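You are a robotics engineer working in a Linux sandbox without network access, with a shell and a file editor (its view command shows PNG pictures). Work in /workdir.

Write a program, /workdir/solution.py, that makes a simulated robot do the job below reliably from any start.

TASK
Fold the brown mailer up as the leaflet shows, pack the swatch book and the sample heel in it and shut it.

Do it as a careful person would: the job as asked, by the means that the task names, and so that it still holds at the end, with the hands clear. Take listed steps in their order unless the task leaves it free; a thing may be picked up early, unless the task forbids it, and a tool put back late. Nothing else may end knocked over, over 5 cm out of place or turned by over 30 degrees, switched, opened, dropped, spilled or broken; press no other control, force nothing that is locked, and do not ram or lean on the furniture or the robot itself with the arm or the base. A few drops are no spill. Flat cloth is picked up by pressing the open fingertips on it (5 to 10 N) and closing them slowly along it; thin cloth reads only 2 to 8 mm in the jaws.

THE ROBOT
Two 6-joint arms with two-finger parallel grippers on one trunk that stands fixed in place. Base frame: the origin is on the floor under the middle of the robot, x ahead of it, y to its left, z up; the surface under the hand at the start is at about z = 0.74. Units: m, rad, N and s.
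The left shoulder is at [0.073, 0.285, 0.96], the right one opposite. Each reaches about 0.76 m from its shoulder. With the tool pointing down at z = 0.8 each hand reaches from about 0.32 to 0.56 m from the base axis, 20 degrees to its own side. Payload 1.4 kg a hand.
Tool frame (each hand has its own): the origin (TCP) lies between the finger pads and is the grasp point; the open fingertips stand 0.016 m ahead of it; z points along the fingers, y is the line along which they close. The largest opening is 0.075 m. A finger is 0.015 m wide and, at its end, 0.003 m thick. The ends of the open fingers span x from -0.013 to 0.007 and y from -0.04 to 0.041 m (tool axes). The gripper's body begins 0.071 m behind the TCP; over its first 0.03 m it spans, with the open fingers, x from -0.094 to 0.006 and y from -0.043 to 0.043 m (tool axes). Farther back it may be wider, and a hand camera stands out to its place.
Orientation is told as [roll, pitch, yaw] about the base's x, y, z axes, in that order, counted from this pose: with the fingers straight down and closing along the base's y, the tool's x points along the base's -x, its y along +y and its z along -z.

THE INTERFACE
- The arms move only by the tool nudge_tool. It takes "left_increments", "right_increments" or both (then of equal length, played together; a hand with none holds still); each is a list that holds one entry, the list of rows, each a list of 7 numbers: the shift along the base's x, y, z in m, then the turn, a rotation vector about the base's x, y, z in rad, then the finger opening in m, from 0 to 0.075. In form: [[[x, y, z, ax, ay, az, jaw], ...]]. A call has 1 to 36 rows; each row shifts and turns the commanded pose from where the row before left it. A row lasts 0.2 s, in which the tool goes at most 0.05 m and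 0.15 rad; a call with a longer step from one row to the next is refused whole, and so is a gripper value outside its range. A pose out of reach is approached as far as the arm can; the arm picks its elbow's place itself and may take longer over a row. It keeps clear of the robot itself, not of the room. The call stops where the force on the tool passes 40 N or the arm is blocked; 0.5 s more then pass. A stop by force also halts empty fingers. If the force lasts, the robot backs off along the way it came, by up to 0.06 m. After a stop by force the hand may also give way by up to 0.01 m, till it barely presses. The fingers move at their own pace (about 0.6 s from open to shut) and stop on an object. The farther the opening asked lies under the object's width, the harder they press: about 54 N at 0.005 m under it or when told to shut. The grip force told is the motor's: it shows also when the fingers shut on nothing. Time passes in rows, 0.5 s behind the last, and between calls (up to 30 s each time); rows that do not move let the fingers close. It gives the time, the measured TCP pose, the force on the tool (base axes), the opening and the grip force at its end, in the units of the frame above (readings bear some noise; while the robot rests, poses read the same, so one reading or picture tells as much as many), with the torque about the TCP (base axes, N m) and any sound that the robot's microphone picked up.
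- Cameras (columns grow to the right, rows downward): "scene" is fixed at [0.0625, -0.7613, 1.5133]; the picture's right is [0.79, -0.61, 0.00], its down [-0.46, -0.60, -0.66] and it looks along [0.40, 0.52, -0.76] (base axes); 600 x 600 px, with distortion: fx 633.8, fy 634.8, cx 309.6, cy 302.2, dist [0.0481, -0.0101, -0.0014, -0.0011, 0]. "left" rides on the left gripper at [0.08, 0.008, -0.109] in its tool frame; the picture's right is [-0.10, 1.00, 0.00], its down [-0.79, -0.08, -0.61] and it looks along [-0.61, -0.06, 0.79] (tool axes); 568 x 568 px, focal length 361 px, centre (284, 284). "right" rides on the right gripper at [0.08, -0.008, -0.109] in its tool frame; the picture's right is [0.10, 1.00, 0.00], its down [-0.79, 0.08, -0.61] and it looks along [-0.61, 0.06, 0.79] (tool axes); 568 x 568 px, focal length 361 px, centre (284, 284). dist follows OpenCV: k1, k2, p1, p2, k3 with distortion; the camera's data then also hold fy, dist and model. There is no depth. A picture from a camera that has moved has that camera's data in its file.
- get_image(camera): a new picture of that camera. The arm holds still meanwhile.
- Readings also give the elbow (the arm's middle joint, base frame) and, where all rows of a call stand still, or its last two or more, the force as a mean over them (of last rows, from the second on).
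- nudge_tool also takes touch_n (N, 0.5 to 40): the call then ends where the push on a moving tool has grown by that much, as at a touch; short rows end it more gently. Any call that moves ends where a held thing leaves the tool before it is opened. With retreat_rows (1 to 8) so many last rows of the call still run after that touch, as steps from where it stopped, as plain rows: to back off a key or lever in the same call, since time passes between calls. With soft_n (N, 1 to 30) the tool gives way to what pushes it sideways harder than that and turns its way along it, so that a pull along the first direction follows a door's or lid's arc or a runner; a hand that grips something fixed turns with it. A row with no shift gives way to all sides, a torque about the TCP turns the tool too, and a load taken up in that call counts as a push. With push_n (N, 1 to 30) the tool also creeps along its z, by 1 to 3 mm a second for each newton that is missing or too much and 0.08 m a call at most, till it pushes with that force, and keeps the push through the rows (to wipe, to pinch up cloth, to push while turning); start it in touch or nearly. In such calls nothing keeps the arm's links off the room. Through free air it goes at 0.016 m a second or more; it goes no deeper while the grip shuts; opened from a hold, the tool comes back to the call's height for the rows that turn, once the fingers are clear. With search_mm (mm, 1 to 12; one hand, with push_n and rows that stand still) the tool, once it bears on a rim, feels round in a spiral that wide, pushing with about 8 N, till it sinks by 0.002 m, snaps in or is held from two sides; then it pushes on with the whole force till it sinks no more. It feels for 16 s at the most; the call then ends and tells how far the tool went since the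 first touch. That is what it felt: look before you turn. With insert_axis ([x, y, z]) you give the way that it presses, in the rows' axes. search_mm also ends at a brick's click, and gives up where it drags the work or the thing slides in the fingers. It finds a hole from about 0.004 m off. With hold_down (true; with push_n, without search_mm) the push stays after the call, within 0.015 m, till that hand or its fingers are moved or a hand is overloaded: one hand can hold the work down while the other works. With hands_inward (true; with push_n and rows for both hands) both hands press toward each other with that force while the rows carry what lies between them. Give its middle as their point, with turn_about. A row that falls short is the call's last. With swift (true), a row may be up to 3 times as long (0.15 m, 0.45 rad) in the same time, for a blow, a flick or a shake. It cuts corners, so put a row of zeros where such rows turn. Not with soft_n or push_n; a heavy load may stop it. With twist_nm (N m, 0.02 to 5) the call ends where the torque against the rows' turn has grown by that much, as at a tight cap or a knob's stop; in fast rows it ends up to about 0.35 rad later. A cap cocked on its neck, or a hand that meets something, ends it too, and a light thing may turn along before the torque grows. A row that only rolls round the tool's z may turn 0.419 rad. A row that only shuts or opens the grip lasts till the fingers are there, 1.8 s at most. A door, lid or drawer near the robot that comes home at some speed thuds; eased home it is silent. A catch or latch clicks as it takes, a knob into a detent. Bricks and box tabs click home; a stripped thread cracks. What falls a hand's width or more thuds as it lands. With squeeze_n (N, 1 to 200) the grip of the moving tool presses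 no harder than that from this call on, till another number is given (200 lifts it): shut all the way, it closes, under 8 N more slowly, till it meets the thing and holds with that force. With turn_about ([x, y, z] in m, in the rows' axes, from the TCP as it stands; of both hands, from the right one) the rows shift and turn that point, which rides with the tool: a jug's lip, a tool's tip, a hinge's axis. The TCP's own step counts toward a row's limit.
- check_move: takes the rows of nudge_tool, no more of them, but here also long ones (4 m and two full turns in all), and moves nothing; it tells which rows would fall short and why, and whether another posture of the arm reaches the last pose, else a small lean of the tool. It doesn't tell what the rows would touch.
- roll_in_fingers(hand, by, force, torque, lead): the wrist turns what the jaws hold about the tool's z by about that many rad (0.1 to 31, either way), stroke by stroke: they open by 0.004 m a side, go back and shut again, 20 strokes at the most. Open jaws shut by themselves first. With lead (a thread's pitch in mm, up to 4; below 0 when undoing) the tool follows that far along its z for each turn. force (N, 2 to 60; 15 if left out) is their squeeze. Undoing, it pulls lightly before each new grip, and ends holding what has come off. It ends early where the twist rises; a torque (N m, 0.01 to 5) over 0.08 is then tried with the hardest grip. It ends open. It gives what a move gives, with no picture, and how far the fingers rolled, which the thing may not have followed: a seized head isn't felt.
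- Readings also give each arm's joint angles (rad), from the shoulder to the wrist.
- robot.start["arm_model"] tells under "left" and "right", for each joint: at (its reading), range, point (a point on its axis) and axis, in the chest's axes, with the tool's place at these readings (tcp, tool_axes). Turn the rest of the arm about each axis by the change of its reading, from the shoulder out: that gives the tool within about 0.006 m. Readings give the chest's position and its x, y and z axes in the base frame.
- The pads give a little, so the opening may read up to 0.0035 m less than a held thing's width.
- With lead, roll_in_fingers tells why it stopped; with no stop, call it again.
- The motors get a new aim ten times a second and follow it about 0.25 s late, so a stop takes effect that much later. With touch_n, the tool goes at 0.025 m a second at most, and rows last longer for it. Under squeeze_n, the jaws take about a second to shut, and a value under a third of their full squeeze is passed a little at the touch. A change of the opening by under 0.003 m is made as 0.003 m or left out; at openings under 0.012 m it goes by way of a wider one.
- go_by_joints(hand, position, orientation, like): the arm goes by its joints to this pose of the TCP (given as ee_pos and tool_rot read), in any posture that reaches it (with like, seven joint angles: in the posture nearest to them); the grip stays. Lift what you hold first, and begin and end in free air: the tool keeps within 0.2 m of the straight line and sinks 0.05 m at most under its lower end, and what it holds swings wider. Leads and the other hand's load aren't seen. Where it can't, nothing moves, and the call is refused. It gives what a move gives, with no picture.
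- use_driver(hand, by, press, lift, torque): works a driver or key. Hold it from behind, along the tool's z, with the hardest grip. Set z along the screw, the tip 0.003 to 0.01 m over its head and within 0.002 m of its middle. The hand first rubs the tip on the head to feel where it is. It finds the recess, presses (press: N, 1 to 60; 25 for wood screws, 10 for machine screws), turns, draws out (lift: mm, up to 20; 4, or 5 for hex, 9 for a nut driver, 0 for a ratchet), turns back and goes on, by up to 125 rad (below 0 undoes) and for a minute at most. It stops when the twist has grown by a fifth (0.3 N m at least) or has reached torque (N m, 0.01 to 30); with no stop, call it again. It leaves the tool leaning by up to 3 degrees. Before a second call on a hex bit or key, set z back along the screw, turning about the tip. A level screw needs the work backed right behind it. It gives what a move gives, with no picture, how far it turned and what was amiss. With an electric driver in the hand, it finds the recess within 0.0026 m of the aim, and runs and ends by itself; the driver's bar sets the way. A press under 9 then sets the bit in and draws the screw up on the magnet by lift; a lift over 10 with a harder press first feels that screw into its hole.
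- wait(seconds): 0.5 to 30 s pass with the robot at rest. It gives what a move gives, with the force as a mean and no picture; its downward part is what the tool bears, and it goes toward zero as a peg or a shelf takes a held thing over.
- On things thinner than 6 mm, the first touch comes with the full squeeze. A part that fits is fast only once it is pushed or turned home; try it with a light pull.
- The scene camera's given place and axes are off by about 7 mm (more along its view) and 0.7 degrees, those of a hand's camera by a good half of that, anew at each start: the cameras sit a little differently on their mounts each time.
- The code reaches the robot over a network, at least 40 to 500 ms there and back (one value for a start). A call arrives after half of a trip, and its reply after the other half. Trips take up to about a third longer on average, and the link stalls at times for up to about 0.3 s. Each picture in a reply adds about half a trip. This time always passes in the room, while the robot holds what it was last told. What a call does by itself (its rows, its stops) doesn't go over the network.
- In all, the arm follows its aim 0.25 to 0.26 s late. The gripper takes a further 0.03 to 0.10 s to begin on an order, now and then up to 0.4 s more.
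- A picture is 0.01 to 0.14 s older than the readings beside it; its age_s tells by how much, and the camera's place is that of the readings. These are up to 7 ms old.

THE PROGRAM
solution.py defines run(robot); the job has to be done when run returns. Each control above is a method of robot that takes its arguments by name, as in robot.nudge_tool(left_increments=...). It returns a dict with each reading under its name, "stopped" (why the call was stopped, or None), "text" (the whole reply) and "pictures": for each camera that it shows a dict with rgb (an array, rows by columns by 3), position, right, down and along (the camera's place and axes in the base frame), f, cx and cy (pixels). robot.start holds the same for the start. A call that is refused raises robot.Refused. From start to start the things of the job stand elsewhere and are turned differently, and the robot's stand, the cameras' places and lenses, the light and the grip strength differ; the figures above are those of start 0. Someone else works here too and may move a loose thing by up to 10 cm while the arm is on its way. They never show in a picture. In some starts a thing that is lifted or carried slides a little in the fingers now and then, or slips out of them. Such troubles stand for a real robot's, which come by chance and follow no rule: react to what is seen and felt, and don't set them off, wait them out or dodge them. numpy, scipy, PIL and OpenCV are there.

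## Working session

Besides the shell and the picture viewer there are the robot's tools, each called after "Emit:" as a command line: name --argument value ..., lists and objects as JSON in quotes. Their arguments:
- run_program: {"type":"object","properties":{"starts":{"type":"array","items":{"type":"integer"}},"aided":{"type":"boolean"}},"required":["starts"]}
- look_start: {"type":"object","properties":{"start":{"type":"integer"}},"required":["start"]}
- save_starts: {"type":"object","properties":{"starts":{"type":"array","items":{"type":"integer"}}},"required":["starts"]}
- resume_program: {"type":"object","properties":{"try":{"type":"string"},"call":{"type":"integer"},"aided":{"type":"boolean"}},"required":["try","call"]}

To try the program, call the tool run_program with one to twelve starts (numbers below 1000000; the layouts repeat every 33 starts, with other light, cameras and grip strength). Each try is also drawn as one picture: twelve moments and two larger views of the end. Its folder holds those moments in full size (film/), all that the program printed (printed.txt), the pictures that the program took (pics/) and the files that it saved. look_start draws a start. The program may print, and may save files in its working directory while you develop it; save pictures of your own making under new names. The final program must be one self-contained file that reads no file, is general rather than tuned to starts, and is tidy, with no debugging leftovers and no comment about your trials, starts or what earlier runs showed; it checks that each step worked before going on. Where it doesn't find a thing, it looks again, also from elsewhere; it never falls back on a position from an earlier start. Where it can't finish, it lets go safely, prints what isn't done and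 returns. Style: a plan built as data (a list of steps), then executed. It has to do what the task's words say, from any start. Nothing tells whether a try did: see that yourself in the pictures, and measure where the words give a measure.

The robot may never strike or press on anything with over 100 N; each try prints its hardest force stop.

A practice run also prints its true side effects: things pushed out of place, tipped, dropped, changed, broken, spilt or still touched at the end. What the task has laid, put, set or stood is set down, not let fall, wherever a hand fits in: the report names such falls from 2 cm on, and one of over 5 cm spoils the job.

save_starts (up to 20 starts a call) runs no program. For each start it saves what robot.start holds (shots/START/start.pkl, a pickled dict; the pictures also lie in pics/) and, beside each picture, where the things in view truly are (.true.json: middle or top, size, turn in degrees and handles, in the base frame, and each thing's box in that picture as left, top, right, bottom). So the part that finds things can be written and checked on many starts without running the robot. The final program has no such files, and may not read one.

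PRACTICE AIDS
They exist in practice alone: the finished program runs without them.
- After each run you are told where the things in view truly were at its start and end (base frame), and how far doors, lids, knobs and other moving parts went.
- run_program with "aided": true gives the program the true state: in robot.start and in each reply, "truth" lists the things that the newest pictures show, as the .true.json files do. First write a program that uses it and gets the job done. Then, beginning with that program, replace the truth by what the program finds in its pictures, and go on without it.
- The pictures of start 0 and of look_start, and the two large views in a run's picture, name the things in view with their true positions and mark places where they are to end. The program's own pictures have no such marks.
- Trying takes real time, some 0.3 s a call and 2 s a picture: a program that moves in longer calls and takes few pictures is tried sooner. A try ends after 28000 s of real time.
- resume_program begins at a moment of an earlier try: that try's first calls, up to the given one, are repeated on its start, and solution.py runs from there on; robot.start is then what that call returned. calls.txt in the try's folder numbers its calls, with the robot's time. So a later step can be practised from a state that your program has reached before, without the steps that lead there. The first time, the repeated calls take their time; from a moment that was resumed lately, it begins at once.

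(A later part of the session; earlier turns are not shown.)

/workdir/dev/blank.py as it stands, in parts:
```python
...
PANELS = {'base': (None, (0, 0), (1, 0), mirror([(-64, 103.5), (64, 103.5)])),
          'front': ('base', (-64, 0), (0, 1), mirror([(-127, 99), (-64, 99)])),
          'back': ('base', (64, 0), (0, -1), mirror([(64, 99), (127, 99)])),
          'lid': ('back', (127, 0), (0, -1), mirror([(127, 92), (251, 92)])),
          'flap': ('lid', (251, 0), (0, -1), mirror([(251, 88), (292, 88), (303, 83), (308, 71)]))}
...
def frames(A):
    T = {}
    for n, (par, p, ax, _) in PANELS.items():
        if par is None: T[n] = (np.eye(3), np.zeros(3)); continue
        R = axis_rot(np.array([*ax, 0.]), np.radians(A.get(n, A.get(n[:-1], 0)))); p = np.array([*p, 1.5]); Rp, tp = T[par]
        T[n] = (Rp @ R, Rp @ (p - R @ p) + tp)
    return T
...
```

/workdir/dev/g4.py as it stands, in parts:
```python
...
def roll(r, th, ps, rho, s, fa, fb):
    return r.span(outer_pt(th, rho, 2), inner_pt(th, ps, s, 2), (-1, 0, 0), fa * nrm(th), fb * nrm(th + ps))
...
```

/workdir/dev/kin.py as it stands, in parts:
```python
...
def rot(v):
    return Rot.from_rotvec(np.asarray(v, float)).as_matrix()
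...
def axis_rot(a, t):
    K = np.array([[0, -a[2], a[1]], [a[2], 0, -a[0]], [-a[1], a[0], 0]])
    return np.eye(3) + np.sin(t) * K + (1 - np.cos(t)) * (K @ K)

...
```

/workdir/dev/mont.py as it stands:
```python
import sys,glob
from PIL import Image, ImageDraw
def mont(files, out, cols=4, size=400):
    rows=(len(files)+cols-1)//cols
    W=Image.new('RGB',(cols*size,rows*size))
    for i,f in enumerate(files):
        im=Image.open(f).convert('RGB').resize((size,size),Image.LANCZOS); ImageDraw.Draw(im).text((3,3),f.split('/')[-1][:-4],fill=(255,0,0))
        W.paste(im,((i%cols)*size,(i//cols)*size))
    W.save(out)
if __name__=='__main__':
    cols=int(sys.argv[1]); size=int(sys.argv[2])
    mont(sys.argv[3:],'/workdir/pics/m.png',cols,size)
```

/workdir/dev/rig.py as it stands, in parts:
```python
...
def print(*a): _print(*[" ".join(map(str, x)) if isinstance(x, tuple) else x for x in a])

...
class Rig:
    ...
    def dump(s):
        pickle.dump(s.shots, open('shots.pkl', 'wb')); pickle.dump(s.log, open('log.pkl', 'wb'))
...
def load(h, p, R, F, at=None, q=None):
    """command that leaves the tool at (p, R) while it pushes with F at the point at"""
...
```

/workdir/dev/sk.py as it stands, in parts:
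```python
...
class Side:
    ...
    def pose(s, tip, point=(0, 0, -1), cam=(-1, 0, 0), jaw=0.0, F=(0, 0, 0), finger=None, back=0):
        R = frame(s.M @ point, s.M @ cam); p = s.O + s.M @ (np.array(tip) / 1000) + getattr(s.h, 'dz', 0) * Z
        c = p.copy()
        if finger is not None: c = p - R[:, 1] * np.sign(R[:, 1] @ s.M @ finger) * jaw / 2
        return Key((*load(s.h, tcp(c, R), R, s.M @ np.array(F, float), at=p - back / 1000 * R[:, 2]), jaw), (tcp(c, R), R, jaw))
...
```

Emit:
run_program --starts '[5,1,12,28]' --aided true

```text
start 5: the program ran to its end; ended at 158 s after 70 calls; force stops 0; side effects: none; picture: runs/073_start5/film.png
truly, at the start (base frame, m): brown mailer middle [0.395, -0.087, 0.741], turned -88.0 degrees; swatch book middle [0.324, 0.266, 0.748], turned 124.0 degrees; brown mailer inside top [0.399, -0.087, 0.743], turned -88.0 degrees; sample heel middle [0.369, -0.461, 0.748], turned 30.0 degrees; brown mailer left front ear middle [0.297, 0.039, 0.741], turned to -0.0 degrees (shut 90.0, open 0.0); brown mailer left wall top middle [0.39, 0.083, 0.741], turned to 0.0 degrees (shut 90.0, open 0.0); brown mailer left outer wall middle [0.391, 0.048, 0.741], turned to 0.0 degrees (shut 90.0, open 0.0); brown mailer left inner wall middle [0.389, 0.117, 0.741], turned to 0.0 degrees (shut 90.0, open 0.0); brown mailer right front ear middle [0.305, -0.218, 0.741], turned to -0.0 degrees (shut 90.0, open 0.0); brown mailer left back ear middle [0.485, 0.045, 0.741], turned to 0.0 degrees (shut 90.0, open 0.0); brown mailer right outer wall middle [0.4, -0.222, 0.741], turned to 0.0 degrees (shut 90.0, open 0.0); brown mailer right wall top middle [0.401, -0.257, 0.741], turned to 0.0 degrees (shut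 90.0, open 0.0); brown mailer right inner wall middle [0.402, -0.291, 0.741], turned to 0.0 degrees (shut 90.0, open 0.0); brown mailer front wall middle [0.3, -0.09, 0.741], turned to 0.0 degrees (shut 90.0, open 0.0); brown mailer right back ear middle [0.494, -0.212, 0.741], turned to 0.0 degrees (shut 90.0, open 0.0); brown mailer back wall middle [0.491, -0.084, 0.741], turned to -0.0 degrees (shut 90.0, open 0.0)
truly, at the end (base frame, m): brown mailer middle [0.395, -0.087, 0.741], turned -88.0 degrees; swatch book middle [0.324, 0.266, 0.748], turned 124.0 degrees; brown mailer inside top [0.399, -0.087, 0.743], turned -88.0 degrees; sample heel middle [0.369, -0.461, 0.748], turned 30.0 degrees; brown mailer right inner wall middle [0.402, -0.291, 0.741], turned to 0.0 degrees (shut 90.0, open 0.0); brown mailer right front ear middle [0.305, -0.218, 0.741], turned to -0.0 degrees (shut 90.0, open 0.0); brown mailer right wall top middle [0.401, -0.257, 0.741], turned to 0.0 degrees (shut 90.0, open 0.0); brown mailer right outer wall middle [0.4, -0.222, 0.741], turned to 0.0 degrees (shut 90.0, open 0.0); brown mailer right back ear middle [0.494, -0.212, 0.741], turned to 0.0 degrees (shut 90.0, open 0.0); red cloth middle [0.582, -0.577, 0.762], its own corners [[0.57, -0.591, 0.741], [0.672, -0.568, 0.741], [0.484, -0.594, 0.759], [0.476, -0.596, 0.742]], 19% lying open; brown mailer front wall middle [0.3, -0.09, 0.741], turned to 0.0 degrees (shut 90.0, open 0.0); brown mailer left inner wall middle [0.389, 0.117, 0.741], turned to 0.0 degrees (shut 90.0, open 0.0); orange t-shirt middle [0.633, 0.393, 0.784], its own corners (two of the hem, then the upper outer ends) [[0.625, 0.487, 0.744], [0.652, 0.383, 0.742], [0.504, 0.474, 0.752], [0.692,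 0.462, 0.741]], the middle of its top edge [0.601, 0.283, 0.744], 12% lying open
truly, parts that move: brown mailer left front ear turns from 90 (shut) to 0 (open) degrees: -0 at the start, -0 to -0 on the way, -0 at the end; brown mailer left wall top turns from 90 (shut) to 0 (open) degrees: 0 at the start, 0 to 0 on the way, 0 at the end; brown mailer left outer wall turns from 90 (shut) to 0 (open) degrees: 0 at the start, 0 to 0 on the way, 0 at the end; brown mailer left inner wall turns from 90 (shut) to 0 (open) degrees: 0 at the start, 0 to 0 on the way, 0 at the end; brown mailer right front ear turns from 90 (shut) to 0 (open) degrees: -0 at the start, -0 to -0 on the way, -0 at the end; brown mailer left back ear turns from 90 (shut) to 0 (open) degrees: 0 at the start, 0 to 0 on the way, 0 at the end; brown mailer right outer wall turns from 90 (shut) to 0 (open) degrees: 0 at the start, 0 to 0 on the way, 0 at the end; brown mailer right wall top turns from 90 (shut) to 0 (open) degrees: 0 at the start, 0 to 0 on the way, 0 at the end

start 1: the program ran to its end; ended at 142 s after 68 calls; force stops 0; side effects: none; picture: runs/073_start1/film.png
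truly, at the start (base frame, m): brown mailer middle [0.374, -0.162, 0.741], turned -80.0 degrees; swatch book middle [0.37, 0.207, 0.748], turned 177.0 degrees; brown mailer inside top [0.378, -0.162, 0.743], turned -80.0 degrees; sample heel middle [0.433, -0.519, 0.748], turned -16.0 degrees; brown mailer right inner wall middle [0.409, -0.364, 0.741], turned to 0.0 degrees (shut 90.0, open 0.0); brown mailer right wall top middle [0.403, -0.33, 0.741], turned to 0.0 degrees (shut 90.0, open 0.0); brown mailer right front ear middle [0.303, -0.305, 0.741], turned to -0.0 degrees (shut 90.0, open 0.0); brown mailer right outer wall middle [0.397, -0.295, 0.741], turned to 0.0 degrees (shut 90.0, open 0.0); brown mailer right back ear middle [0.489, -0.273, 0.741], turned to 0.0 degrees (shut 90.0, open 0.0); brown mailer front wall middle [0.281, -0.178, 0.741], turned to 0.0 degrees (shut 90.0, open 0.0); brown mailer back wall middle [0.469, -0.146, 0.741], turned to -0.0 degrees (shut 90.0, open 0.0); brown mailer right lid wing middle [0.582, -0.244, 0.741], turned to 0.0 degrees (shut 90.0, open 0.0); brown mailer lid middle [0.561, -0.131, 0.741], turned to 0.0 degrees (shut 90.0, open 0.0); brown mailer left front ear middle [0.26, -0.051, 0.741], turned to -0.0 degrees (shut 90.0, open 0.0); brown mailer left outer wall middle [0.352, -0.029, 0.741], turned to 0.0 degrees (shut 90.0, open 0.0); brown mailer left inner wall middle [0.34, 0.039, 0.741], turned to 0.0 degrees (shut 90.0, open 0.0)
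truly, at the end (base frame, m): brown mailer middle [0.374, -0.162, 0.741], turned -80.0 degrees; swatch book middle [0.37, 0.207, 0.748], turned 177.0 degrees; brown mailer inside top [0.378, -0.162, 0.743], turned -80.0 degrees; sample heel middle [0.433, -0.519, 0.748], turned -16.0 degrees; brown mailer right front ear middle [0.303, -0.305, 0.741], turned to -0.0 degrees (shut 90.0, open 0.0); brown mailer right inner wall middle [0.409, -0.364, 0.741], turned to 0.0 degrees (shut 90.0, open 0.0); brown mailer right wall top middle [0.403, -0.33, 0.741], turned to 0.0 degrees (shut 90.0, open 0.0); brown mailer right outer wall middle [0.397, -0.295, 0.741], turned to 0.0 degrees (shut 90.0, open 0.0); brown mailer front wall middle [0.281, -0.178, 0.741], turned to 0.0 degrees (shut 90.0, open 0.0); brown mailer right back ear middle [0.489, -0.273, 0.741], turned to 0.0 degrees (shut 90.0, open 0.0)
truly, parts that move: brown mailer right inner wall turns from 90 (shut) to 0 (open) degrees: 0 at the start, 0 to 0 on the way, 0 at the end; brown mailer right wall top turns from 90 (shut) to 0 (open) degrees: 0 at the start, 0 to 0 on the way, 0 at the end; brown mailer right front ear turns from 90 (shut) to 0 (open) degrees: -0 at the start, -0 to -0 on the way, -0 at the end; brown mailer right outer wall turns from 90 (shut) to 0 (open) degrees: 0 at the start, 0 to 0 on the way, 0 at the end; brown mailer right back ear turns from 90 (shut) to 0 (open) degrees: 0 at the start, 0 to 0 on the way, 0 at the end; brown mailer front wall turns from 90 (shut) to 0 (open) degrees: 0 at the start, 0 to 0 on the way, 0 at the end; brown mailer back wall turns from 90 (shut) to 0 (open) degrees: -0 at the start, -0 to -0 on the way, -0 at the end; brown mailer right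 lid wing turns from 90 (shut) to 0 (open) degrees: 0 at the start, 0 to 0 on the way, 0 at the end

start 12: the program ran to its end; ended at 167 s after 72 calls; force stops 0; side effects: none; picture: runs/073_start12/film.png
truly, at the start (base frame, m): brown mailer middle [0.44, -0.153, 0.741], turned -116.0 degrees; swatch book middle [0.452, 0.189, 0.748], turned -80.0 degrees; brown mailer inside top [0.444, -0.154, 0.743], turned -116.0 degrees; sample heel middle [0.429, -0.513, 0.748], turned 5.0 degrees; brown mailer right front ear middle [0.3, -0.228, 0.741], turned to -0.0 degrees (shut 90.0, open 0.0); brown mailer right outer wall middle [0.382, -0.275, 0.741], turned to 0.0 degrees (shut 90.0, open 0.0); brown mailer right wall top middle [0.367, -0.306, 0.741], turned to 0.0 degrees (shut 90.0, open 0.0); brown mailer right inner wall middle [0.352, -0.337, 0.741], turned to 0.0 degrees (shut 90.0, open 0.0); brown mailer front wall middle [0.355, -0.112, 0.741], turned to 0.0 degrees (shut 90.0, open 0.0); brown mailer right back ear middle [0.47, -0.309, 0.741], turned to 0.0 degrees (shut 90.0, open 0.0); brown mailer back wall middle [0.527, -0.194, 0.741], turned to -0.0 degrees (shut 90.0, open 0.0); brown mailer right lid wing middle [0.563, -0.339, 0.741], turned to 0.0 degrees (shut 90.0, open 0.0); brown mailer left front ear middle [0.411, 0.004, 0.741], turned to -0.0 degrees (shut 90.0, open 0.0); brown mailer left outer wall middle [0.499, -0.031, 0.741], turned to 0.0 degrees (shut 90.0, open 0.0); brown mailer lid middle [0.611, -0.234, 0.741], turned to 0.0 degrees (shut 90.0, open 0.0); brown mailer left back ear middle [0.581, -0.077, 0.741], turned to 0.0 degrees (shut 90.0, open 0.0)
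truly, at the end (base frame, m): brown mailer middle [0.44, -0.153, 0.741], turned -116.0 degrees; swatch book middle [0.452, 0.189, 0.748], turned -80.0 degrees; brown mailer inside top [0.444, -0.154, 0.743], turned -116.0 degrees; sample heel middle [0.429, -0.513, 0.748], turned 5.0 degrees; brown mailer right inner wall middle [0.352, -0.337, 0.741], turned to 0.0 degrees (shut 90.0, open 0.0); brown mailer right wall top middle [0.367, -0.306, 0.741], turned to 0.0 degrees (shut 90.0, open 0.0); brown mailer right outer wall middle [0.382, -0.275, 0.741], turned to 0.0 degrees (shut 90.0, open 0.0); brown mailer right front ear middle [0.3, -0.228, 0.741], turned to -0.0 degrees (shut 90.0, open 0.0); brown mailer right back ear middle [0.47, -0.309, 0.741], turned to 0.0 degrees (shut 90.0, open 0.0); brown mailer right lid wing middle [0.563, -0.339, 0.741], turned to 0.0 degrees (shut 90.0, open 0.0); brown mailer front wall middle [0.355, -0.112, 0.741], turned to 0.0 degrees (shut 90.0, open 0.0)
truly, parts that move: brown mailer right front ear turns from 90 (shut) to 0 (open) degrees: -0 at the start, -0 to -0 on the way, -0 at the end; brown mailer right outer wall turns from 90 (shut) to 0 (open) degrees: 0 at the start, 0 to 0 on the way, 0 at the end; brown mailer right wall top turns from 90 (shut) to 0 (open) degrees: 0 at the start, 0 to 0 on the way, 0 at the end; brown mailer right inner wall turns from 90 (shut) to 0 (open) degrees: 0 at the start, 0 to 0 on the way, 0 at the end; brown mailer front wall turns from 90 (shut) to 0 (open) degrees: 0 at the start, 0 to 0 on the way, 0 at the end; brown mailer right back ear turns from 90 (shut) to 0 (open) degrees: 0 at the start, 0 to 0 on the way, 0 at the end; brown mailer back wall turns from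 90 (shut) to 0 (open) degrees: -0 at the start, -0 to -0 on the way, -0 at the end; brown mailer right lid wing turns from 90 (shut) to 0 (open) degrees: 0 at the start, 0 to 0 on the way, 0 at the end

start 28: the program ran to its end; ended at 128 s after 69 calls; force stops 0; side effects: none; picture: runs/073_start28/film.png
truly, at the start (base frame, m): brown mailer middle [0.335, -0.163, 0.741], turned -65.0 degrees; swatch book middle [0.4, 0.186, 0.748], turned 125.0 degrees; brown mailer inside top [0.338, -0.161, 0.743], turned -65.0 degrees; sample heel middle [0.348, -0.503, 0.748], turned -12.0 degrees; brown mailer left wall top middle [0.263, -0.009, 0.741], turned to 0.0 degrees (shut 90.0, open 0.0); brown mailer left outer wall middle [0.278, -0.041, 0.741], turned to 0.0 degrees (shut 90.0, open 0.0); brown mailer left inner wall middle [0.249, 0.022, 0.741], turned to 0.0 degrees (shut 90.0, open 0.0); brown mailer right front ear middle [0.304, -0.319, 0.741], turned to -0.0 degrees (shut 90.0, open 0.0); brown mailer left back ear middle [0.366, -0.007, 0.741], turned to 0.0 degrees (shut 90.0, open 0.0); brown mailer left front ear middle [0.195, -0.086, 0.741], turned to -0.0 degrees (shut 90.0, open 0.0); brown mailer right inner wall middle [0.421, -0.348, 0.741], turned to 0.0 degrees (shut 90.0, open 0.0); brown mailer right wall top middle [0.407, -0.317, 0.741], turned to 0.0 degrees (shut 90.0, open 0.0); brown mailer right outer wall middle [0.392, -0.285, 0.741], turned to 0.0 degrees (shut 90.0, open 0.0); brown mailer back wall middle [0.422, -0.123, 0.741], turned to -0.0 degrees (shut 90.0, open 0.0); brown mailer front wall middle [0.249, -0.203, 0.741], turned to 0.0 degrees (shut 90.0, open 0.0); brown mailer left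 lid wing middle [0.459, 0.022, 0.741], turned to 0.0 degrees (shut 90.0, open 0.0)
truly, at the end (base frame, m): brown mailer middle [0.335, -0.163, 0.741], turned -65.0 degrees; swatch book middle [0.4, 0.186, 0.748], turned 125.0 degrees; brown mailer inside top [0.338, -0.161, 0.743], turned -65.0 degrees; sample heel middle [0.348, -0.503, 0.748], turned -12.0 degrees; brown mailer right front ear middle [0.304, -0.319, 0.741], turned to -0.0 degrees (shut 90.0, open 0.0); brown mailer right inner wall middle [0.421, -0.348, 0.741], turned to 0.0 degrees (shut 90.0, open 0.0); brown mailer right wall top middle [0.407, -0.317, 0.741], turned to 0.0 degrees (shut 90.0, open 0.0); brown mailer right outer wall middle [0.392, -0.285, 0.741], turned to 0.0 degrees (shut 90.0, open 0.0); brown mailer front wall middle [0.249, -0.203, 0.741], turned to 0.0 degrees (shut 90.0, open 0.0); brown mailer right back ear middle [0.475, -0.24, 0.741], turned to 0.0 degrees (shut 90.0, open 0.0); red cloth middle [0.582, -0.627, 0.762], its own corners [[0.57, -0.641, 0.741], [0.672, -0.618, 0.741], [0.484, -0.644, 0.759], [0.476, -0.646, 0.742]], 19% lying open; brown mailer left front ear middle [0.195, -0.086, 0.741], turned to -0.0 degrees (shut 90.0, open 0.0); brown mailer back wall middle [0.422, -0.123, 0.741], turned to -0.0 degrees (shut 90.0, open 0.0)
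truly, parts that move: brown mailer left wall top turns from 90 (shut) to 0 (open) degrees: 0 at the start, 0 to 0 on the way, 0 at the end; brown mailer left outer wall turns from 90 (shut) to 0 (open) degrees: 0 at the start, 0 to 0 on the way, 0 at the end; brown mailer left inner wall turns from 90 (shut) to 0 (open) degrees: 0 at the start, 0 to 0 on the way, 0 at the end; brown mailer right front ear turns from 90 (shut) to 0 (open) degrees: -0 at the start, -0 to -0 on the way, -0 at the end; brown mailer left back ear turns from 90 (shut) to 0 (open) degrees: 0 at the start, 0 to 0 on the way, 0 at the end; brown mailer left front ear turns from 90 (shut) to 0 (open) degrees: -0 at the start, -0 to -0 on the way, -0 at the end; brown mailer right inner wall turns from 90 (shut) to 0 (open) degrees: 0 at the start, 0 to 0 on the way, 0 at the end; brown mailer right wall top turns from 90 (shut) to 0 (open) degrees: 0 at the start, 0 to 0 on the way, 0 at the end
```

```bash
cd /workdir && ls -la runs/073_start5/*.pkl && python3 dev/mont.py 8 230 $(ls runs/073_start5/pics/*.png | tail -n 32)
```

```text
-rw-r--r-- 1 agent agent    19475 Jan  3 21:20 runs/073_start5/log.pkl
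-rw-r--r-- 1 agent agent 32197131 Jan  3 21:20 runs/073_start5/shots.pkl
-rw-r--r-- 1 agent agent   240782 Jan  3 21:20 runs/073_start5/state.pkl
```

View /workdir/pics/m.png

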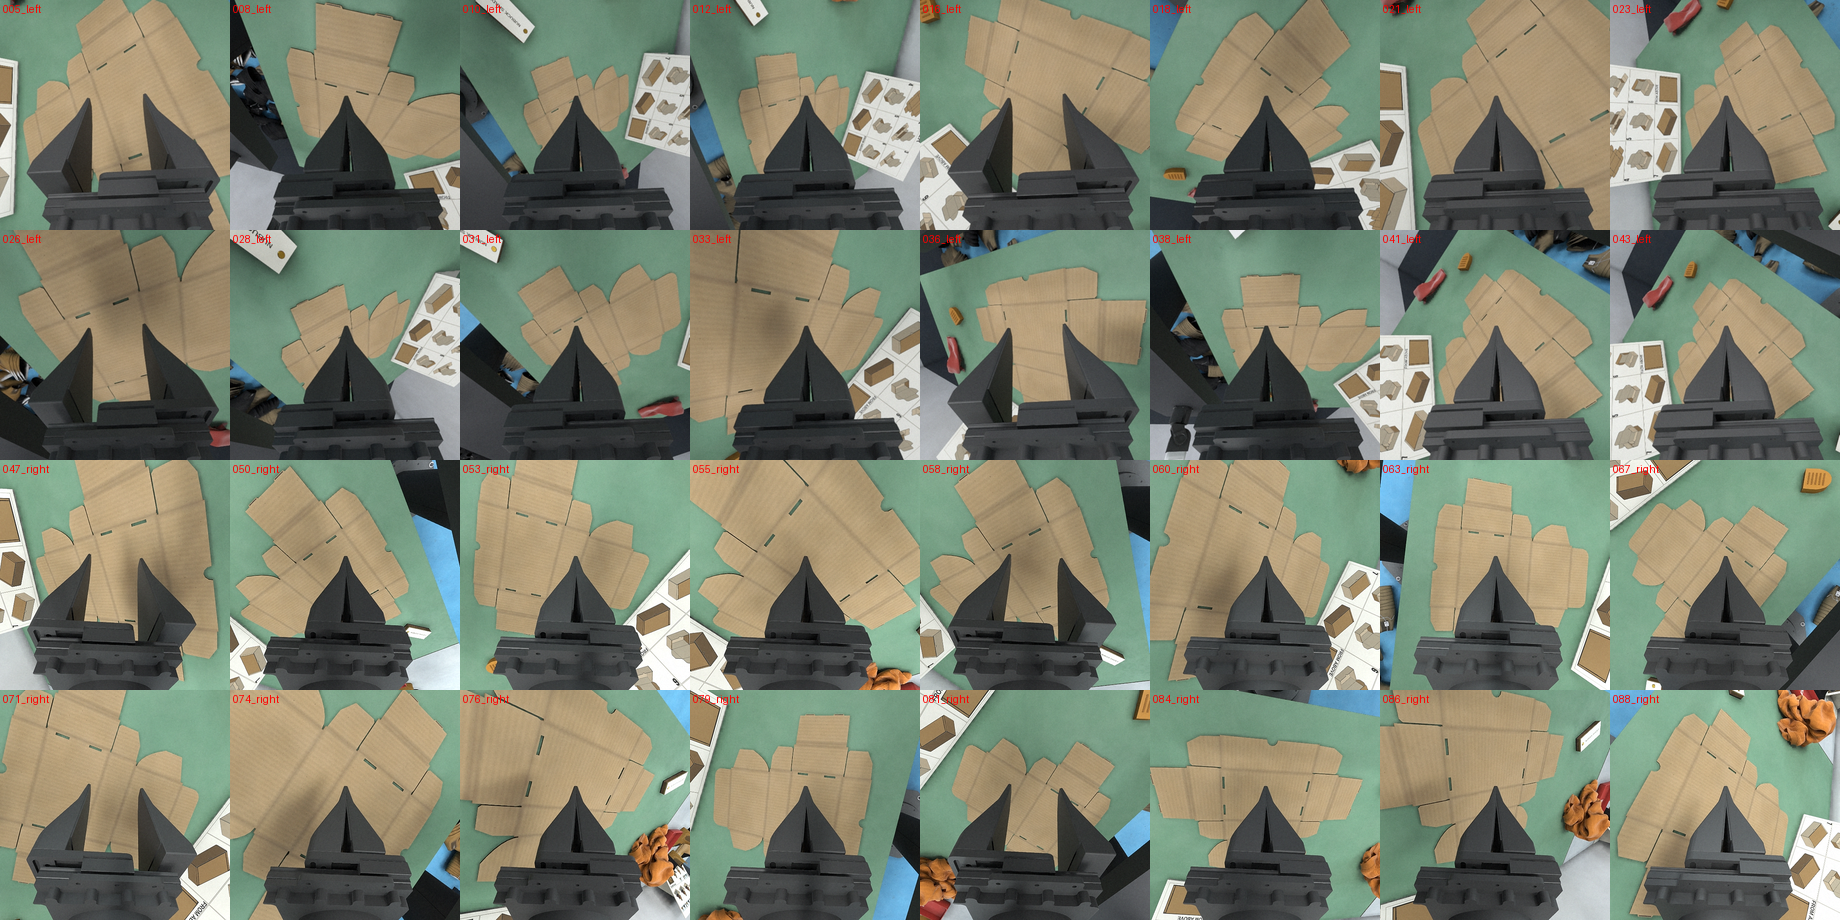

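```bash
cd /workdir/dev && cat > vis.py <<'E'
import numpy as np, cv2
from scipy.spatial import cKDTree
from kin import *
import blank
class View:
    def __init__(s, pic):
        s.eye = np.array(pic['position']); s.axes = np.array([pic['right'], pic['down'], pic['along']]); U, _, V = np.linalg.svd(s.axes); s.axes = U @ V
        s.f = np.array([pic['f'], pic.get('fy', pic['f'])]); s.c = np.array([pic['cx'], pic['cy']]) - 0.5; rgb = pic['rgb']
        if 'dist' in pic: rgb = cv2.undistort(rgb, np.array([[s.f[0], 0, s.c[0]], [0, s.f[1], s.c[1]], [0, 0, 1]]), np.array(pic['dist']))
        s.rgb = rgb; I = np.log(cv2.GaussianBlur(rgb.astype(np.float32), (0, 0), 1.0) + 4); red, yellow = I[..., 0] - I[..., 1], I[..., 1] - I[..., 2]
        t = (red < -0.12) & (yellow > 0.06)
        if t.sum() > 2000: red = red - 0.27 - np.median(red[t]); yellow = yellow + 0.17 - np.median(yellow[t])
        s.red, s.yellow, s.lum = red, yellow, I[..., 1]
        s.table = (red < -0.14) & (yellow > 0.07); s.card = (red > 0.03) & (yellow > 0.13) & (yellow < 0.6)
        m = (red > -0.06).astype(np.uint8); y, x = np.nonzero((m > cv2.erode(m, cv2.getStructuringElement(cv2.MORPH_CROSS, (3, 3))))[5:-5, 5:-5]); y += 5; x += 5
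        sm = cv2.GaussianBlur(red, (0, 0), 1.2); g = np.c_[sm[y, x + 1] - sm[y, x - 1], sm[y + 1, x] - sm[y - 1, x]]; n = -g / (np.linalg.norm(g, axis=1)[:, None] + 1e-9)
        P = np.c_[x, y].astype(float); at = lambda M, d: M[tuple(np.rint(P + d * n).astype(int).T[::-1])]
        ok = at(s.card, -2) & at(s.card, -4) & at(s.table, 3) & at(s.table, 4.5)
        slope = -(np.c_[red[y, x + 1] - red[y, x - 1], red[y + 1, x] - red[y - 1, x]] * n).sum(1) / 2
        P += n * np.clip((red[y, x] + 0.06) / np.maximum(slope, 0.02), 0, 1)[:, None]; s.P, s.N = P[ok][::2], n[ok][::2]
    def project(s, X, eye=None, axes=None):
        d = (X - (s.eye if eye is None else eye)) @ (s.axes if axes is None else axes).T
        return d[..., :2] / np.maximum(d[..., 2:], 0.01) * s.f + s.c
def samples(step=3):
    out = {}
    for n, (_, _, _, P) in blank.PANELS.items():
        P = np.array(P, float); Q = np.roll(P, -1, 0); pts = []
        for a, b in zip(P, Q):
            k = int(np.linalg.norm(b - a) / step) + 1
            pts += [[[*(a + (b - a) * (i + 0.5) / k), z], [*(a + (b - a) * (i + 0.6) / k), z]] for i in range(k) for z in (0, 3)]
        out[n] = np.array(pts)
    return out
SAMPLES = samples()
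def world(pose, A, pts):
    T = blank.frames(A); Rz = axis_rot((0, 0, 1), pose[2]); o = np.array([pose[0], pose[1], 0.74])
    return [(p @ T[n][0].T + T[n][1]) @ Rz.T / 1000 + o for n, p in pts.items()]
CORNERS = {n: np.array([(*p, z) for p in v[3] for z in (0, 3)], float) for n, v in blank.PANELS.items()}
def mask(v, pose, A, eye, axes):
    M = np.zeros(v.card.shape, np.uint8)
    for P in world(pose, A, CORNERS): cv2.fillConvexPoly(M, cv2.convexHull(np.rint(v.project(P, eye, axes) * 8).astype(np.int32)), 1, 8, 3)
    return M
def match(v, pose, A, eye, axes, reach):
    X = np.concatenate(world(pose, A, SAMPLES)); p = v.project(X, eye, axes); t = p[:, 1] - p[:, 0]; n = t[:, ::-1] * (1, -1) / (np.linalg.norm(t, axis=1)[:, None] + 1e-9); p = p[:, 0]
    M = mask(v, pose, A, eye, axes); H = len(M) - 1; at = lambda d: M[tuple(np.clip(np.rint(p + d * n), 0, H).astype(int).T[::-1])].astype(int)
    side = at(-1.6) - at(1.6); k = np.nonzero((side != 0) & (p > 0).all(1) & (p < H).all(1))[0]; n = n * side[:, None]
    d, j = cKDTree(np.c_[p[k], 1.5 * reach * n[k]]).query(np.c_[v.P, 1.5 * reach * v.N], distance_upper_bound=reach); i = np.nonzero(d < reach)[0]; j = k[j[i]]
    return i, j, X[j, 0], n[j]
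def pnp(v, pose, A={}, x=None):
    x = np.zeros(6) if x is None else x; cam = lambda x: (v.eye + x[:3], v.axes @ rot(x[3:]).T); sig = np.array([.03] * 3 + [.1] * 3)
    for reach in (50, 50, 40, 30, 20, 14, 10, 8, 6, 6, 6):
        i, j, X, n = match(v, pose, A, *cam(x), reach); res = lambda x: ((v.project(X, *cam(x)) - v.P[i]) * n).sum(1)
        for _ in range(2):
            r = res(x); J = np.stack([(res(x + 1e-5 * e) - r) / 1e-5 for e in np.eye(6)], 1); w = 1 / (1 + (r / (reach / 6)) ** 2) / 10 / (reach / 6) ** 2
            H = (J.T * w) @ J + np.diag(sig ** -2); x = x - np.linalg.solve(H, (J.T * w) @ r + x / sig ** 2)
    return x, cam(x), res(x), H, (i, j, X, n)
def draw(v, pose, A, eye, axes):
    im = v.rgb.copy()
    for P in world(pose, A, CORNERS): cv2.polylines(im, [np.rint(v.project(P[1::2], eye, axes) * 8).astype(np.int32)], True, (255, 0, 0), 1, cv2.LINE_AA, 3)
    im[tuple(np.rint(v.P).astype(int).T[::-1])] = (0, 0, 255); return im
E
cat > v2.py <<'E'
from vis import *
import pickle, time
np.set_printoptions(precision=1, suppress=True, linewidth=200)
out = {}
for st in (5, 1, 12, 28):
    S = pickle.load(open(f'/workdir/runs/073_start{st}/shots.pkl', 'rb')); T = S[-1]['truth']; m = T['brown mailer']
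    d = np.array(T['left inner wall']['centre']) - T['right inner wall']['centre']; pose = (*m['centre'][:2], np.arctan2(-d[0], d[1])); out[st] = dict(pose=pose, model=S[-1]['model'], rows=[])
    for s in S[:-1]:
        v = View(s['pic']); x, cam, r, H, M = pnp(v, pose); h = s['cam']
        if h == 'scene': print(st, 'scene', x[:3] * 1000, np.degrees(x[3:]), len(r), len(v.P), r.std().round(2)); continue
        p, R, q, gap = s[h]; tip = p + 0.016 * R[:, 2]; e = cam[0] + rot(x[3:]) @ (tip - v.eye) - tip
        out[st]['rows'].append(dict(h=h, p=p, R=R, q=q, x=x, H=H, eye=v.eye, axes=v.axes, cmd=s['cmd'], frm=s['from'], P=v.P[M[0]], j=M[1], X=M[2], n=M[3], r=r, gap=gap))
        if st == 5: print(h[0], 'tip', e * 1000, 'rot(tool)', R.T @ np.degrees(x[3:]), len(r), len(v.P), r.std().round(2), np.degrees(q).round())
pickle.dump(out, open('cal.pkl', 'wb'))
E
time python3 v2.py
```

```text
5 scene [ 1.1 -7.8 -9.7] [ 0.2 -0.   1.9] 146 290 0.39
l tip [  6.    1.6 -14. ] rot(tool) [-0.7 -2.7 -0.5] 490 543 0.95 [ 30.  29. 117.  -1.  49. 108.]
l tip [-1.8 -3.2 -2.3] rot(tool) [-0.3  2.6 -0.1] 539 613 1.07 [ 24.  38.  76.  68.  68. -51.]
l tip [ 2.5 -2.7 -2.8] rot(tool) [-0.4  2.6  1.2] 343 380 0.6 [ 54. -18. 118.  59. 117. -45.]
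l tip [ 6.  -3.  -0.6] rot(tool) [-1.3  2.1  1.5] 398 429 0.58 [ 60.  -1. 100.  72. 122. -23.]
l tip [  4.    3.2 -10. ] rot(tool) [-2.7 -1.2  0.1] 379 433 0.88 [32. 39. 68. 62. 60. 60.]
l tip [ 5.1 -1.5 -4.1] rot(tool) [-2.8  1.6  0.4] 545 588 0.99 [49. 28. 84. 63. 94.  7.]
l tip [  3.7  -3.7 -12.4] rot(tool) [-1.7 -2.6 -0.9] 286 377 0.7 [23. 46. 85. 27. 40. 90.]
l tip [  4.   -7.5 -15. ] rot(tool) [-1.3 -2.7 -0.3] 471 523 0.66 [ 19.   3. 119.  22.  41.  95.]
l tip [ 0.2 -1.  -2.6] rot(tool) [0.6 3.1 0.3] 439 480 1.17 [ 43.  44.  70.  62.  89. -59.]
l tip [-0.9 -1.4 -6.1] rot(tool) [0.9 2.1 0.6] 393 422 0.94 [ 30. -19. 145.  17.  93. -65.]
l tip [-1.5 -2.3 -3. ] rot(tool) [1.3 2.6 0.5] 512 570 0.87 [ 35.  27.  67.  78.  94. -75.]
l tip [ 6.7  3.1 -5.3] rot(tool) [-1.8  1.   1.7] 335 428 1.21 [ 56.  41.  81.  49. 116.  -8.]
l tip [-2.1 -8.  -8.7] rot(tool) [-3.4 -0.8  0.5] 452 518 1.45 [22. 28. 89. 65. 51. 17.]
l tip [-3.  -2.9 -4.1] rot(tool) [0.7 2.3 0. ] 466 547 0.9 [ 20.  14.  96.  63.  76. -64.]
l tip [  2.8  -7.4 -11.2] rot(tool) [-2.1 -1.7 -0.9] 425 463 0.97 [ 12.  23. 111.  38.  26.  60.]
l tip [  2.2  -8.1 -11.2] rot(tool) [-2.2 -1.8 -0.8] 385 455 0.79 [ 12.  14. 112.  49.  29.  56.]
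r tip [ 3.5 -6.6  3.3] rot(tool) [ 0.1  3.7 -3.3] 573 661 0.77 [ 48.  23. 111.  43. 123. -15.]
r tip [ 0.9 -3.2  4.6] rot(tool) [-0.8  3.2 -1.1] 537 609 1.23 [ 22.  15. 100.  67.  87. -27.]
r tip [ -2.8 -10.9  -3.2] rot(tool) [ 2.5 -1.1 -0.2] 591 612 0.81 [ 25.  42.  52.  76.  73. 105.]
r tip [ 1.4 -9.1  4.9] rot(tool) [-0.2  3.6 -1.4] 450 590 1.08 [28. 33. 91. 56. 91. -9.]
r tip [ 2.2 -4.7  6.4] rot(tool) [-1.2  3.8 -1.2] 494 562 1.09 [ 31.  17. 101.  62.  97. -26.]
r tip [ -2.6  -6.3 -11.2] rot(tool) [ 2.1 -0.3 -0.1] 471 584 0.83 [ 16.   3. 137.   7.  59.  91.]
r tip [-5.5 -7.4 -7.8] rot(tool) [ 1.4 -0.3  0. ] 548 584 0.78 [ 13.   7. 110.  46.  54. 105.]
r tip [ 5.5 -1.9  0.9] rot(tool) [-2.5  2.7 -3.5] 477 499 0.72 [ 56.  13. 102.  67. 133. -62.]
r tip [-2.2 -6.1 -1.5] rot(tool) [ 2.6 -0.4  0.3] 482 521 1.2 [17. 35. 80. 55. 62. 93.]
r tip [ 9.7 -4.3  2.2] rot(tool) [-4.1  1.4 -3. ] 477 555 1.18 [ 43.  55.  65.  73. 118. -76.]
r tip [ 2.5 -2.   5.5] rot(tool) [-0.2  3.2  0.2] 403 617 1.12 [  9.  41.  85.  64.  62. -14.]
r tip [ 6.8 -1.8  5.7] rot(tool) [-1.8  3.6 -2.8] 568 619 0.74 [ 49.  23.  92.  73. 123. -36.]
r tip [ 1.3 -1.2 -1.7] rot(tool) [-3.9 -0.3 -2.1] 407 422 0.78 [ 20.  21.  75.  70. 103. -95.]
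r tip [-0.6 -7.8  0.3] rot(tool) [ 1.7  1.6 -0.7] 593 684 0.83 [28. 19. 96. 67. 80. 26.]
r tip [ 1.4 -0.2  5. ] rot(tool) [0.7 2.7 0.3] 490 642 1.01 [ 3. 33. 86. 69. 57. -1.]
r tip [ 0.1 -0.8 -4.7] rot(tool) [1.1 1.  0.9] 557 679 1.03 [ -3.  11. 132.  28.  35.  59.]
1 scene [-10.5  15.7  -0.2] [ 0.1 -0.6  0.7] 212 438 0.42
12 scene [ -4.6 -22.7  -8.3] [ 0.7 -0.3  0.6] 338 490 0.39
28 scene [ 12.3 -16.4   2.9] [ 0.1  0.2 -0.3] 352 601 0.63
real	0m6.307s
user	0m6.341s
sys	0m0.124s
```

```bash
cd /workdir/dev && cat > v3.py <<'E'
from vis import *
import pickle
out = pickle.load(open('cal.pkl', 'rb')); K = 4; im = np.full((250 * K, 450 * K, 3), 255, np.uint8); acc = np.zeros(im.shape[:2])
for st, o in out.items():
    S = [s for s in pickle.load(open(f'/workdir/runs/073_start{st}/shots.pkl', 'rb'))[:-1] if s['cam'] != 'scene']; pose = o['pose']; Rz = axis_rot((0, 0, 1), pose[2])
    for r, s in zip(o['rows'], S):
        v = View(s['pic']); eye, axes = r['eye'] + r['x'][:3], r['axes'] @ rot(r['x'][3:]).T
        def back(P, z): d = np.c_[(P - v.c) / v.f, np.ones(len(P))] @ axes; return eye + d * ((0.74 + z - eye[2]) / d[:, 2])[:, None]
        X = back(v.P, 0.003); away = ((back(v.P + v.N, 0.003) - X) * (X - eye)).sum(1) > 0; X = back(v.P, 0.003 * away)
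        X = X[np.linalg.norm(X - eye, axis=1) < 0.36]
        U = (X - (*pose[:2], 0.74)) @ Rz * 1000; p = np.rint(np.c_[U[:, 0] + 135, 245 - abs(U[:, 1])] * K).astype(int); p = p[(p >= 0).all(1) & (p < (450 * K, 250 * K)).all(1)]
        np.add.at(acc, (p[:, 1], p[:, 0]), 1)
for x in range(-130, 311, 10): cv2.line(im, ((x + 135) * K, 0), ((x + 135) * K, 999), (200, 220, 200) if x % 50 else (120, 200, 120)); x % 50 or cv2.putText(im, str(x), ((x + 135) * K, 15), 0, .5, (0, 0, 0))
for y in range(0, 241, 10): cv2.line(im, (0, (245 - y) * K), (1999, (245 - y) * K), (200, 220, 200) if y % 50 else (120, 200, 120)); y % 50 or cv2.putText(im, str(y), (0, (245 - y) * K), 0, .5, (0, 0, 0))
for n, v in blank.PANELS.items(): cv2.polylines(im, [np.rint([((u + 135) * K, (245 - w) * K) for u, w in v[3]]).astype(np.int32)], True, (0, 0, 255))
im = (im * np.exp(-acc * 0.7)[..., None]).astype(np.uint8); cv2.imwrite('/workdir/pics/o.png', im)
E
python3 v3.py
```

```text
(no output)
```

View /workdir/pics/o.png

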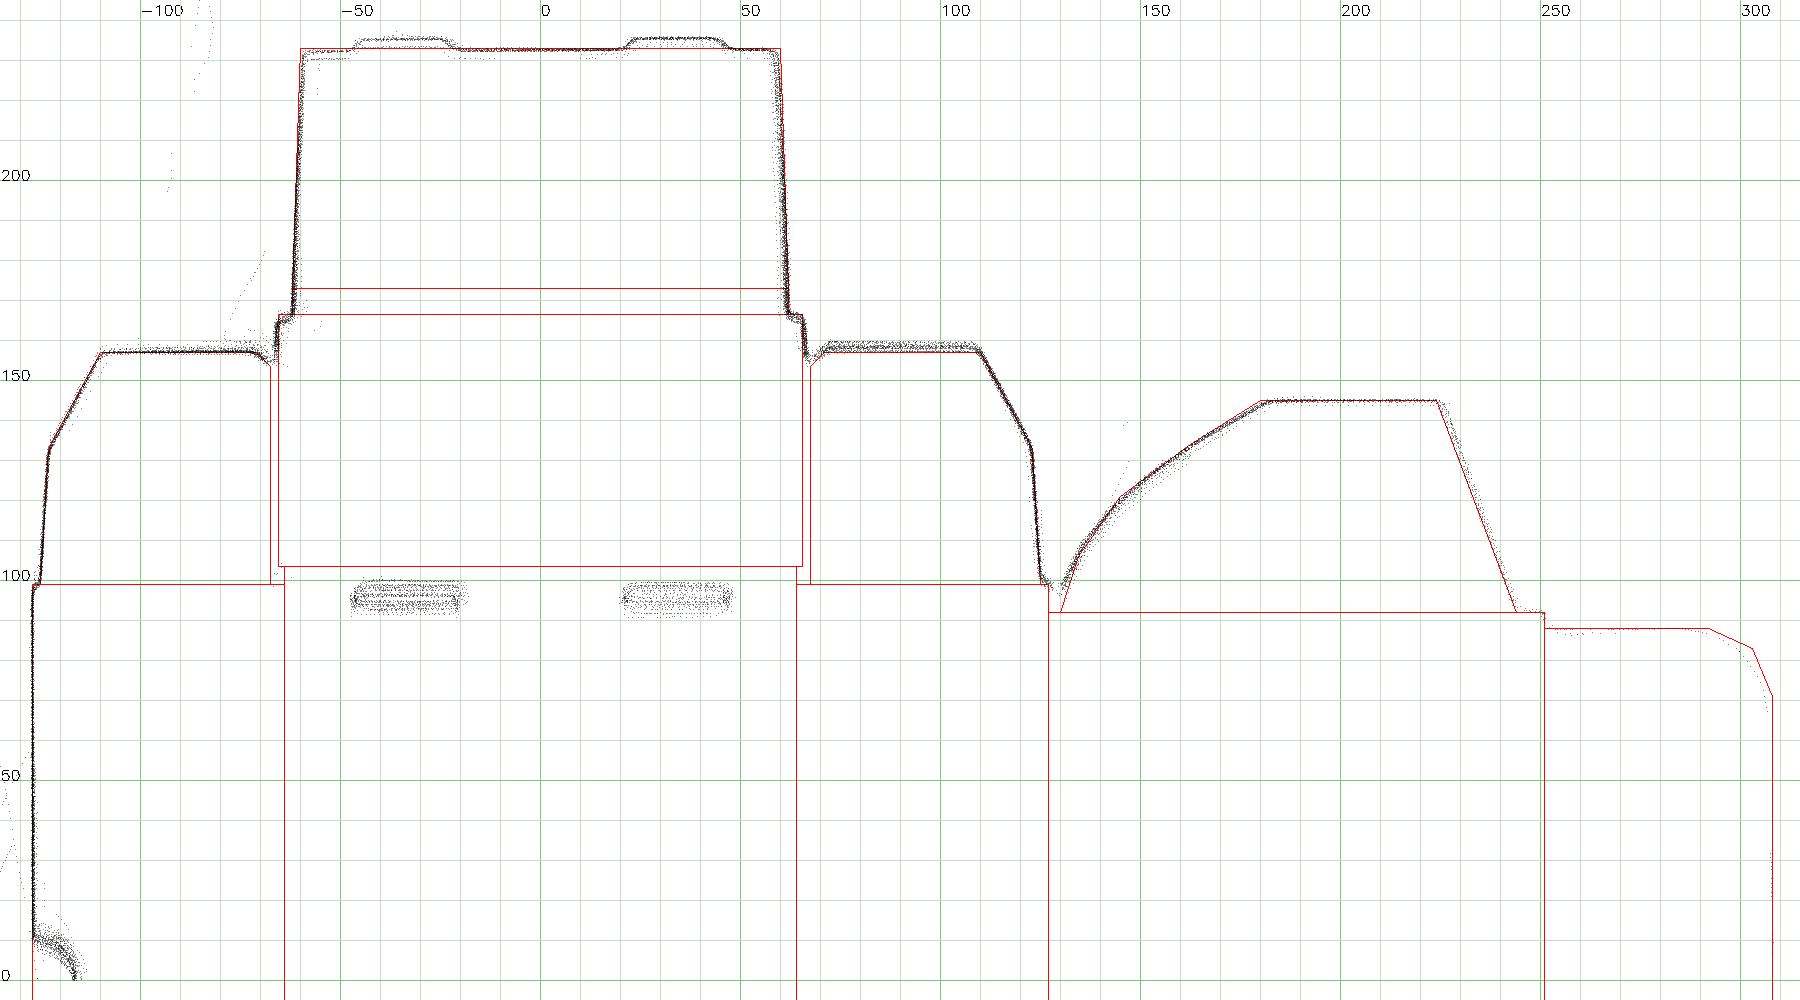

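```bash
cd /workdir/dev && cat > v4.py <<'E'
import json, numpy as np, collections
D = collections.defaultdict(list)
for n in range(33):
    T = {}
    for c in ('scene', 'left', 'right'):
        for t in json.load(open(f'/workdir/shots/{n}/pics/000_{c}.true.json'))['things']: T[t['name'].replace('brown mailer ', '')] = np.array(t.get('centre', t.get('top')))
    d = sum(T[k] - T[k.replace('left', 'right')] for k in T if k.startswith('left') and k.replace('left', 'right') in T)
    if np.ndim(d) == 0: continue
    V = d / np.linalg.norm(d); U = np.array([V[1], -V[0], 0])
    for k in T:
        if any(w in k for w in ('wall', 'ear', 'lid', 'flap')): D[k.replace('left ', '').replace('right ', '')].append([(T[k] - T['brown mailer']) @ U * 1000, abs((T[k] - T['brown mailer']) @ V) * 1000])
for k, v in D.items(): print(k, len(v), np.mean(v, 0).round(2))
E
python3 v4.py
cat > v5.py <<'E'
from vis import *
import pickle, scipy.sparse as sp
np.set_printoptions(precision=2, suppress=True, linewidth=200)
out = pickle.load(open('cal.pkl', 'rb')); obs = []
for st, o in out.items():
    S = [s for s in pickle.load(open(f'/workdir/runs/073_start{st}/shots.pkl', 'rb'))[:-1] if s['cam'] != 'scene']
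    for r, s in zip(o['rows'], S): v = View(s['pic']); obs.append((r, o['pose'], v.P, v.N))
half = [(-127, 0), (-127, 99), (-125, 99), (-123, 133), (-110, 157), (-71, 157), (-66, 153), (-65.5, 165), (-62, 166), (-59, 233), (-48, 233), (-45, 236), (-24, 236), (-21, 233), (21, 233), (24, 236), (45, 236), (48, 233), (59, 233), (62, 166), (65.5, 165), (66, 153), (71, 157), (110, 157), (123, 133), (125, 99), (130, 97), (135, 107), (145, 120), (162.5, 133), (181, 145), (225, 145), (244, 92), (251, 92), (252, 87), (290, 87), (302, 81), (308, 66), (308, 0)]
V0 = np.array(half, float); Vx = V0.copy(); g = np.zeros(5)
def local(o, x, g):
    r, pose, P, N = o; eye, axes = r['eye'] + x[:3], r['axes'] @ rot(x[3:]).T; P = P + g[0] * N
    def back(P, z): p = (P - 283.5 - g[2:4]) / (361.1 + g[1]); d = np.c_[p * (1 + g[4] * 0.01 * (p * p).sum(1))[:, None], np.ones(len(P))] @ axes; return eye + d * ((0.74 + z - eye[2]) / d[:, 2])[:, None]
    X = back(P, 0.003); T = back(P + N[:, ::-1] * (1, -1), 0.003) - X; n = np.c_[T[:, 1], -T[:, 0], T[:, 2]]; n /= np.linalg.norm(n, axis=1)[:, None]; s = ((back(P + N, 0.003) - X) * n).sum(1); n *= np.sign(s)[:, None]
    X = back(P, 0.003 * ((n * (X - eye)).sum(1) > 0)); Rz = axis_rot((0, 0, 1), pose[2]); U = ((X - (*pose[:2], 0.74)) @ Rz * 1000)[:, :2]; n = (n @ Rz)[:, :2]; n[:, 1] *= np.sign(U[:, 1]); U[:, 1] = abs(U[:, 1]); return U, n, abs(s) * 1000
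for it in range(14):
    nv = Vx.size + 5; pr = np.r_[np.full(Vx.size, 0.3), 1, .01, .01, .01, .01]; H = np.diag(pr); b = pr * np.r_[(Vx - V0).ravel(), g]; back = []; R = []
    for o in obs:
        x = o[0]['x']; U, n, s = local(o, x, g); A, E = Vx[:-1], np.diff(Vx, axis=0); L = np.linalg.norm(E, axis=1); nn = np.c_[-E[:, 1], E[:, 0]] / L[:, None]
        t = np.clip(((U[:, None] - A) * E).sum(2) / L ** 2, 0, 1); d = np.linalg.norm(U[:, None] - A - t[..., None] * E, axis=2); j = d.argmin(1); i = np.arange(len(U)); t = t[i, j]
        ok = (d[i, j] < 4) & ((nn[j] * n).sum(1) > 0.95) & (np.minimum(t, 1 - t) * L[j] > 1.5)
        f = lambda x, g: ((local(o, x, g)[0] - A[j]) * nn[j]).sum(1) / s; r = f(x, g); w = ok / (1 + (r / 0.6) ** 2); R.append(r[ok])
        Jx = np.stack([(f(x + 1e-7 * e, g) - r) / 1e-7 for e in np.eye(6)], 1); w = w * (abs(Jx).max(1) < 1e5); Jv = np.zeros((len(U), nv))
        for k in (0, 1): Jv[i, 2 * j + k] -= nn[j, k] * (1 - t) / s; Jv[i, 2 * j + 2 + k] -= nn[j, k] * t / s
        Jv[:, -5:] = np.stack([(f(x, g + 1e-5 * e) - r) / 1e-5 for e in np.eye(5)], 1); w = w * (abs(Jv).max(1) < 50)
        Hi = np.linalg.inv((Jx.T * w) @ Jx + np.eye(6)); B = (Jv.T * w) @ Jx; bx = (Jx.T * w) @ r
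        H += (Jv.T * w) @ Jv - B @ Hi @ B.T; b += (Jv.T * w) @ r - B @ Hi @ bx; back.append((Hi, B, bx))
    dv = -np.linalg.solve(H, b); Vx += dv[:-5].reshape(-1, 2); g += dv[-5:]
    for o, (Hi, B, bx) in zip(obs, back): o[0]['x'] = o[0]['x'] - Hi @ (bx + B.T @ dv)
print(np.median(abs(np.concatenate(R))) * 1.48, g, abs(dv).max()); print([tuple(map(float, v)) for v in Vx.round(1)])
E
time python3 v5.py
```

```text
outer wall 61 [6.0000e-02 1.3501e+02]
wall top 53 [-1.0000e-02  1.6986e+02]
front ear 61 [-94.17 128.61]
inner wall 56 [3.0000e-02 2.0413e+02]
back ear 49 [ 94.23 128.54]
front wall 30 [-95.13   0.27]
back wall 31 [95.68  0.35]
lid wing 23 [190.82 115.44]
lid 12 [189.59   0.59]
tuck flap 4 [280.14   0.45]
0.12759811078785058 [ 0.26  0.02 -0.05 -0.14  0.19] 0.2932122723082184
[(-126.1, -0.0), (-126.1, 99.0), (-124.3, 98.9), (-121.8, 133.9), (-108.1, 159.0), (-70.2, 159.0), (-65.4, 154.6), (-64.9, 166.0), (-61.0, 166.8), (-57.9, 232.7), (-46.3, 232.9), (-43.4, 235.6), (-23.0, 235.6), (-20.0, 232.8), (20.5, 232.8), (23.6, 235.6), (43.8, 235.6), (47.1, 232.8), (58.6, 232.7), (61.6, 166.6), (65.5, 166.0), (66.1, 154.9), (71.2, 159.1), (108.8, 159.1), (122.4, 133.9), (124.7, 101.5), (128.9, 97.0), (134.9, 109.6), (144.4, 121.0), (161.3, 133.9), (181.3, 145.3), (224.9, 145.3), (243.7, 92.4), (250.3, 92.6), (251.3, 87.3), (289.3, 87.2), (300.5, 80.9), (306.6, 69.7), (306.7, -0.0)]
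real	0m10.519s
user	0m19.899s
sys	0m0.094s
```

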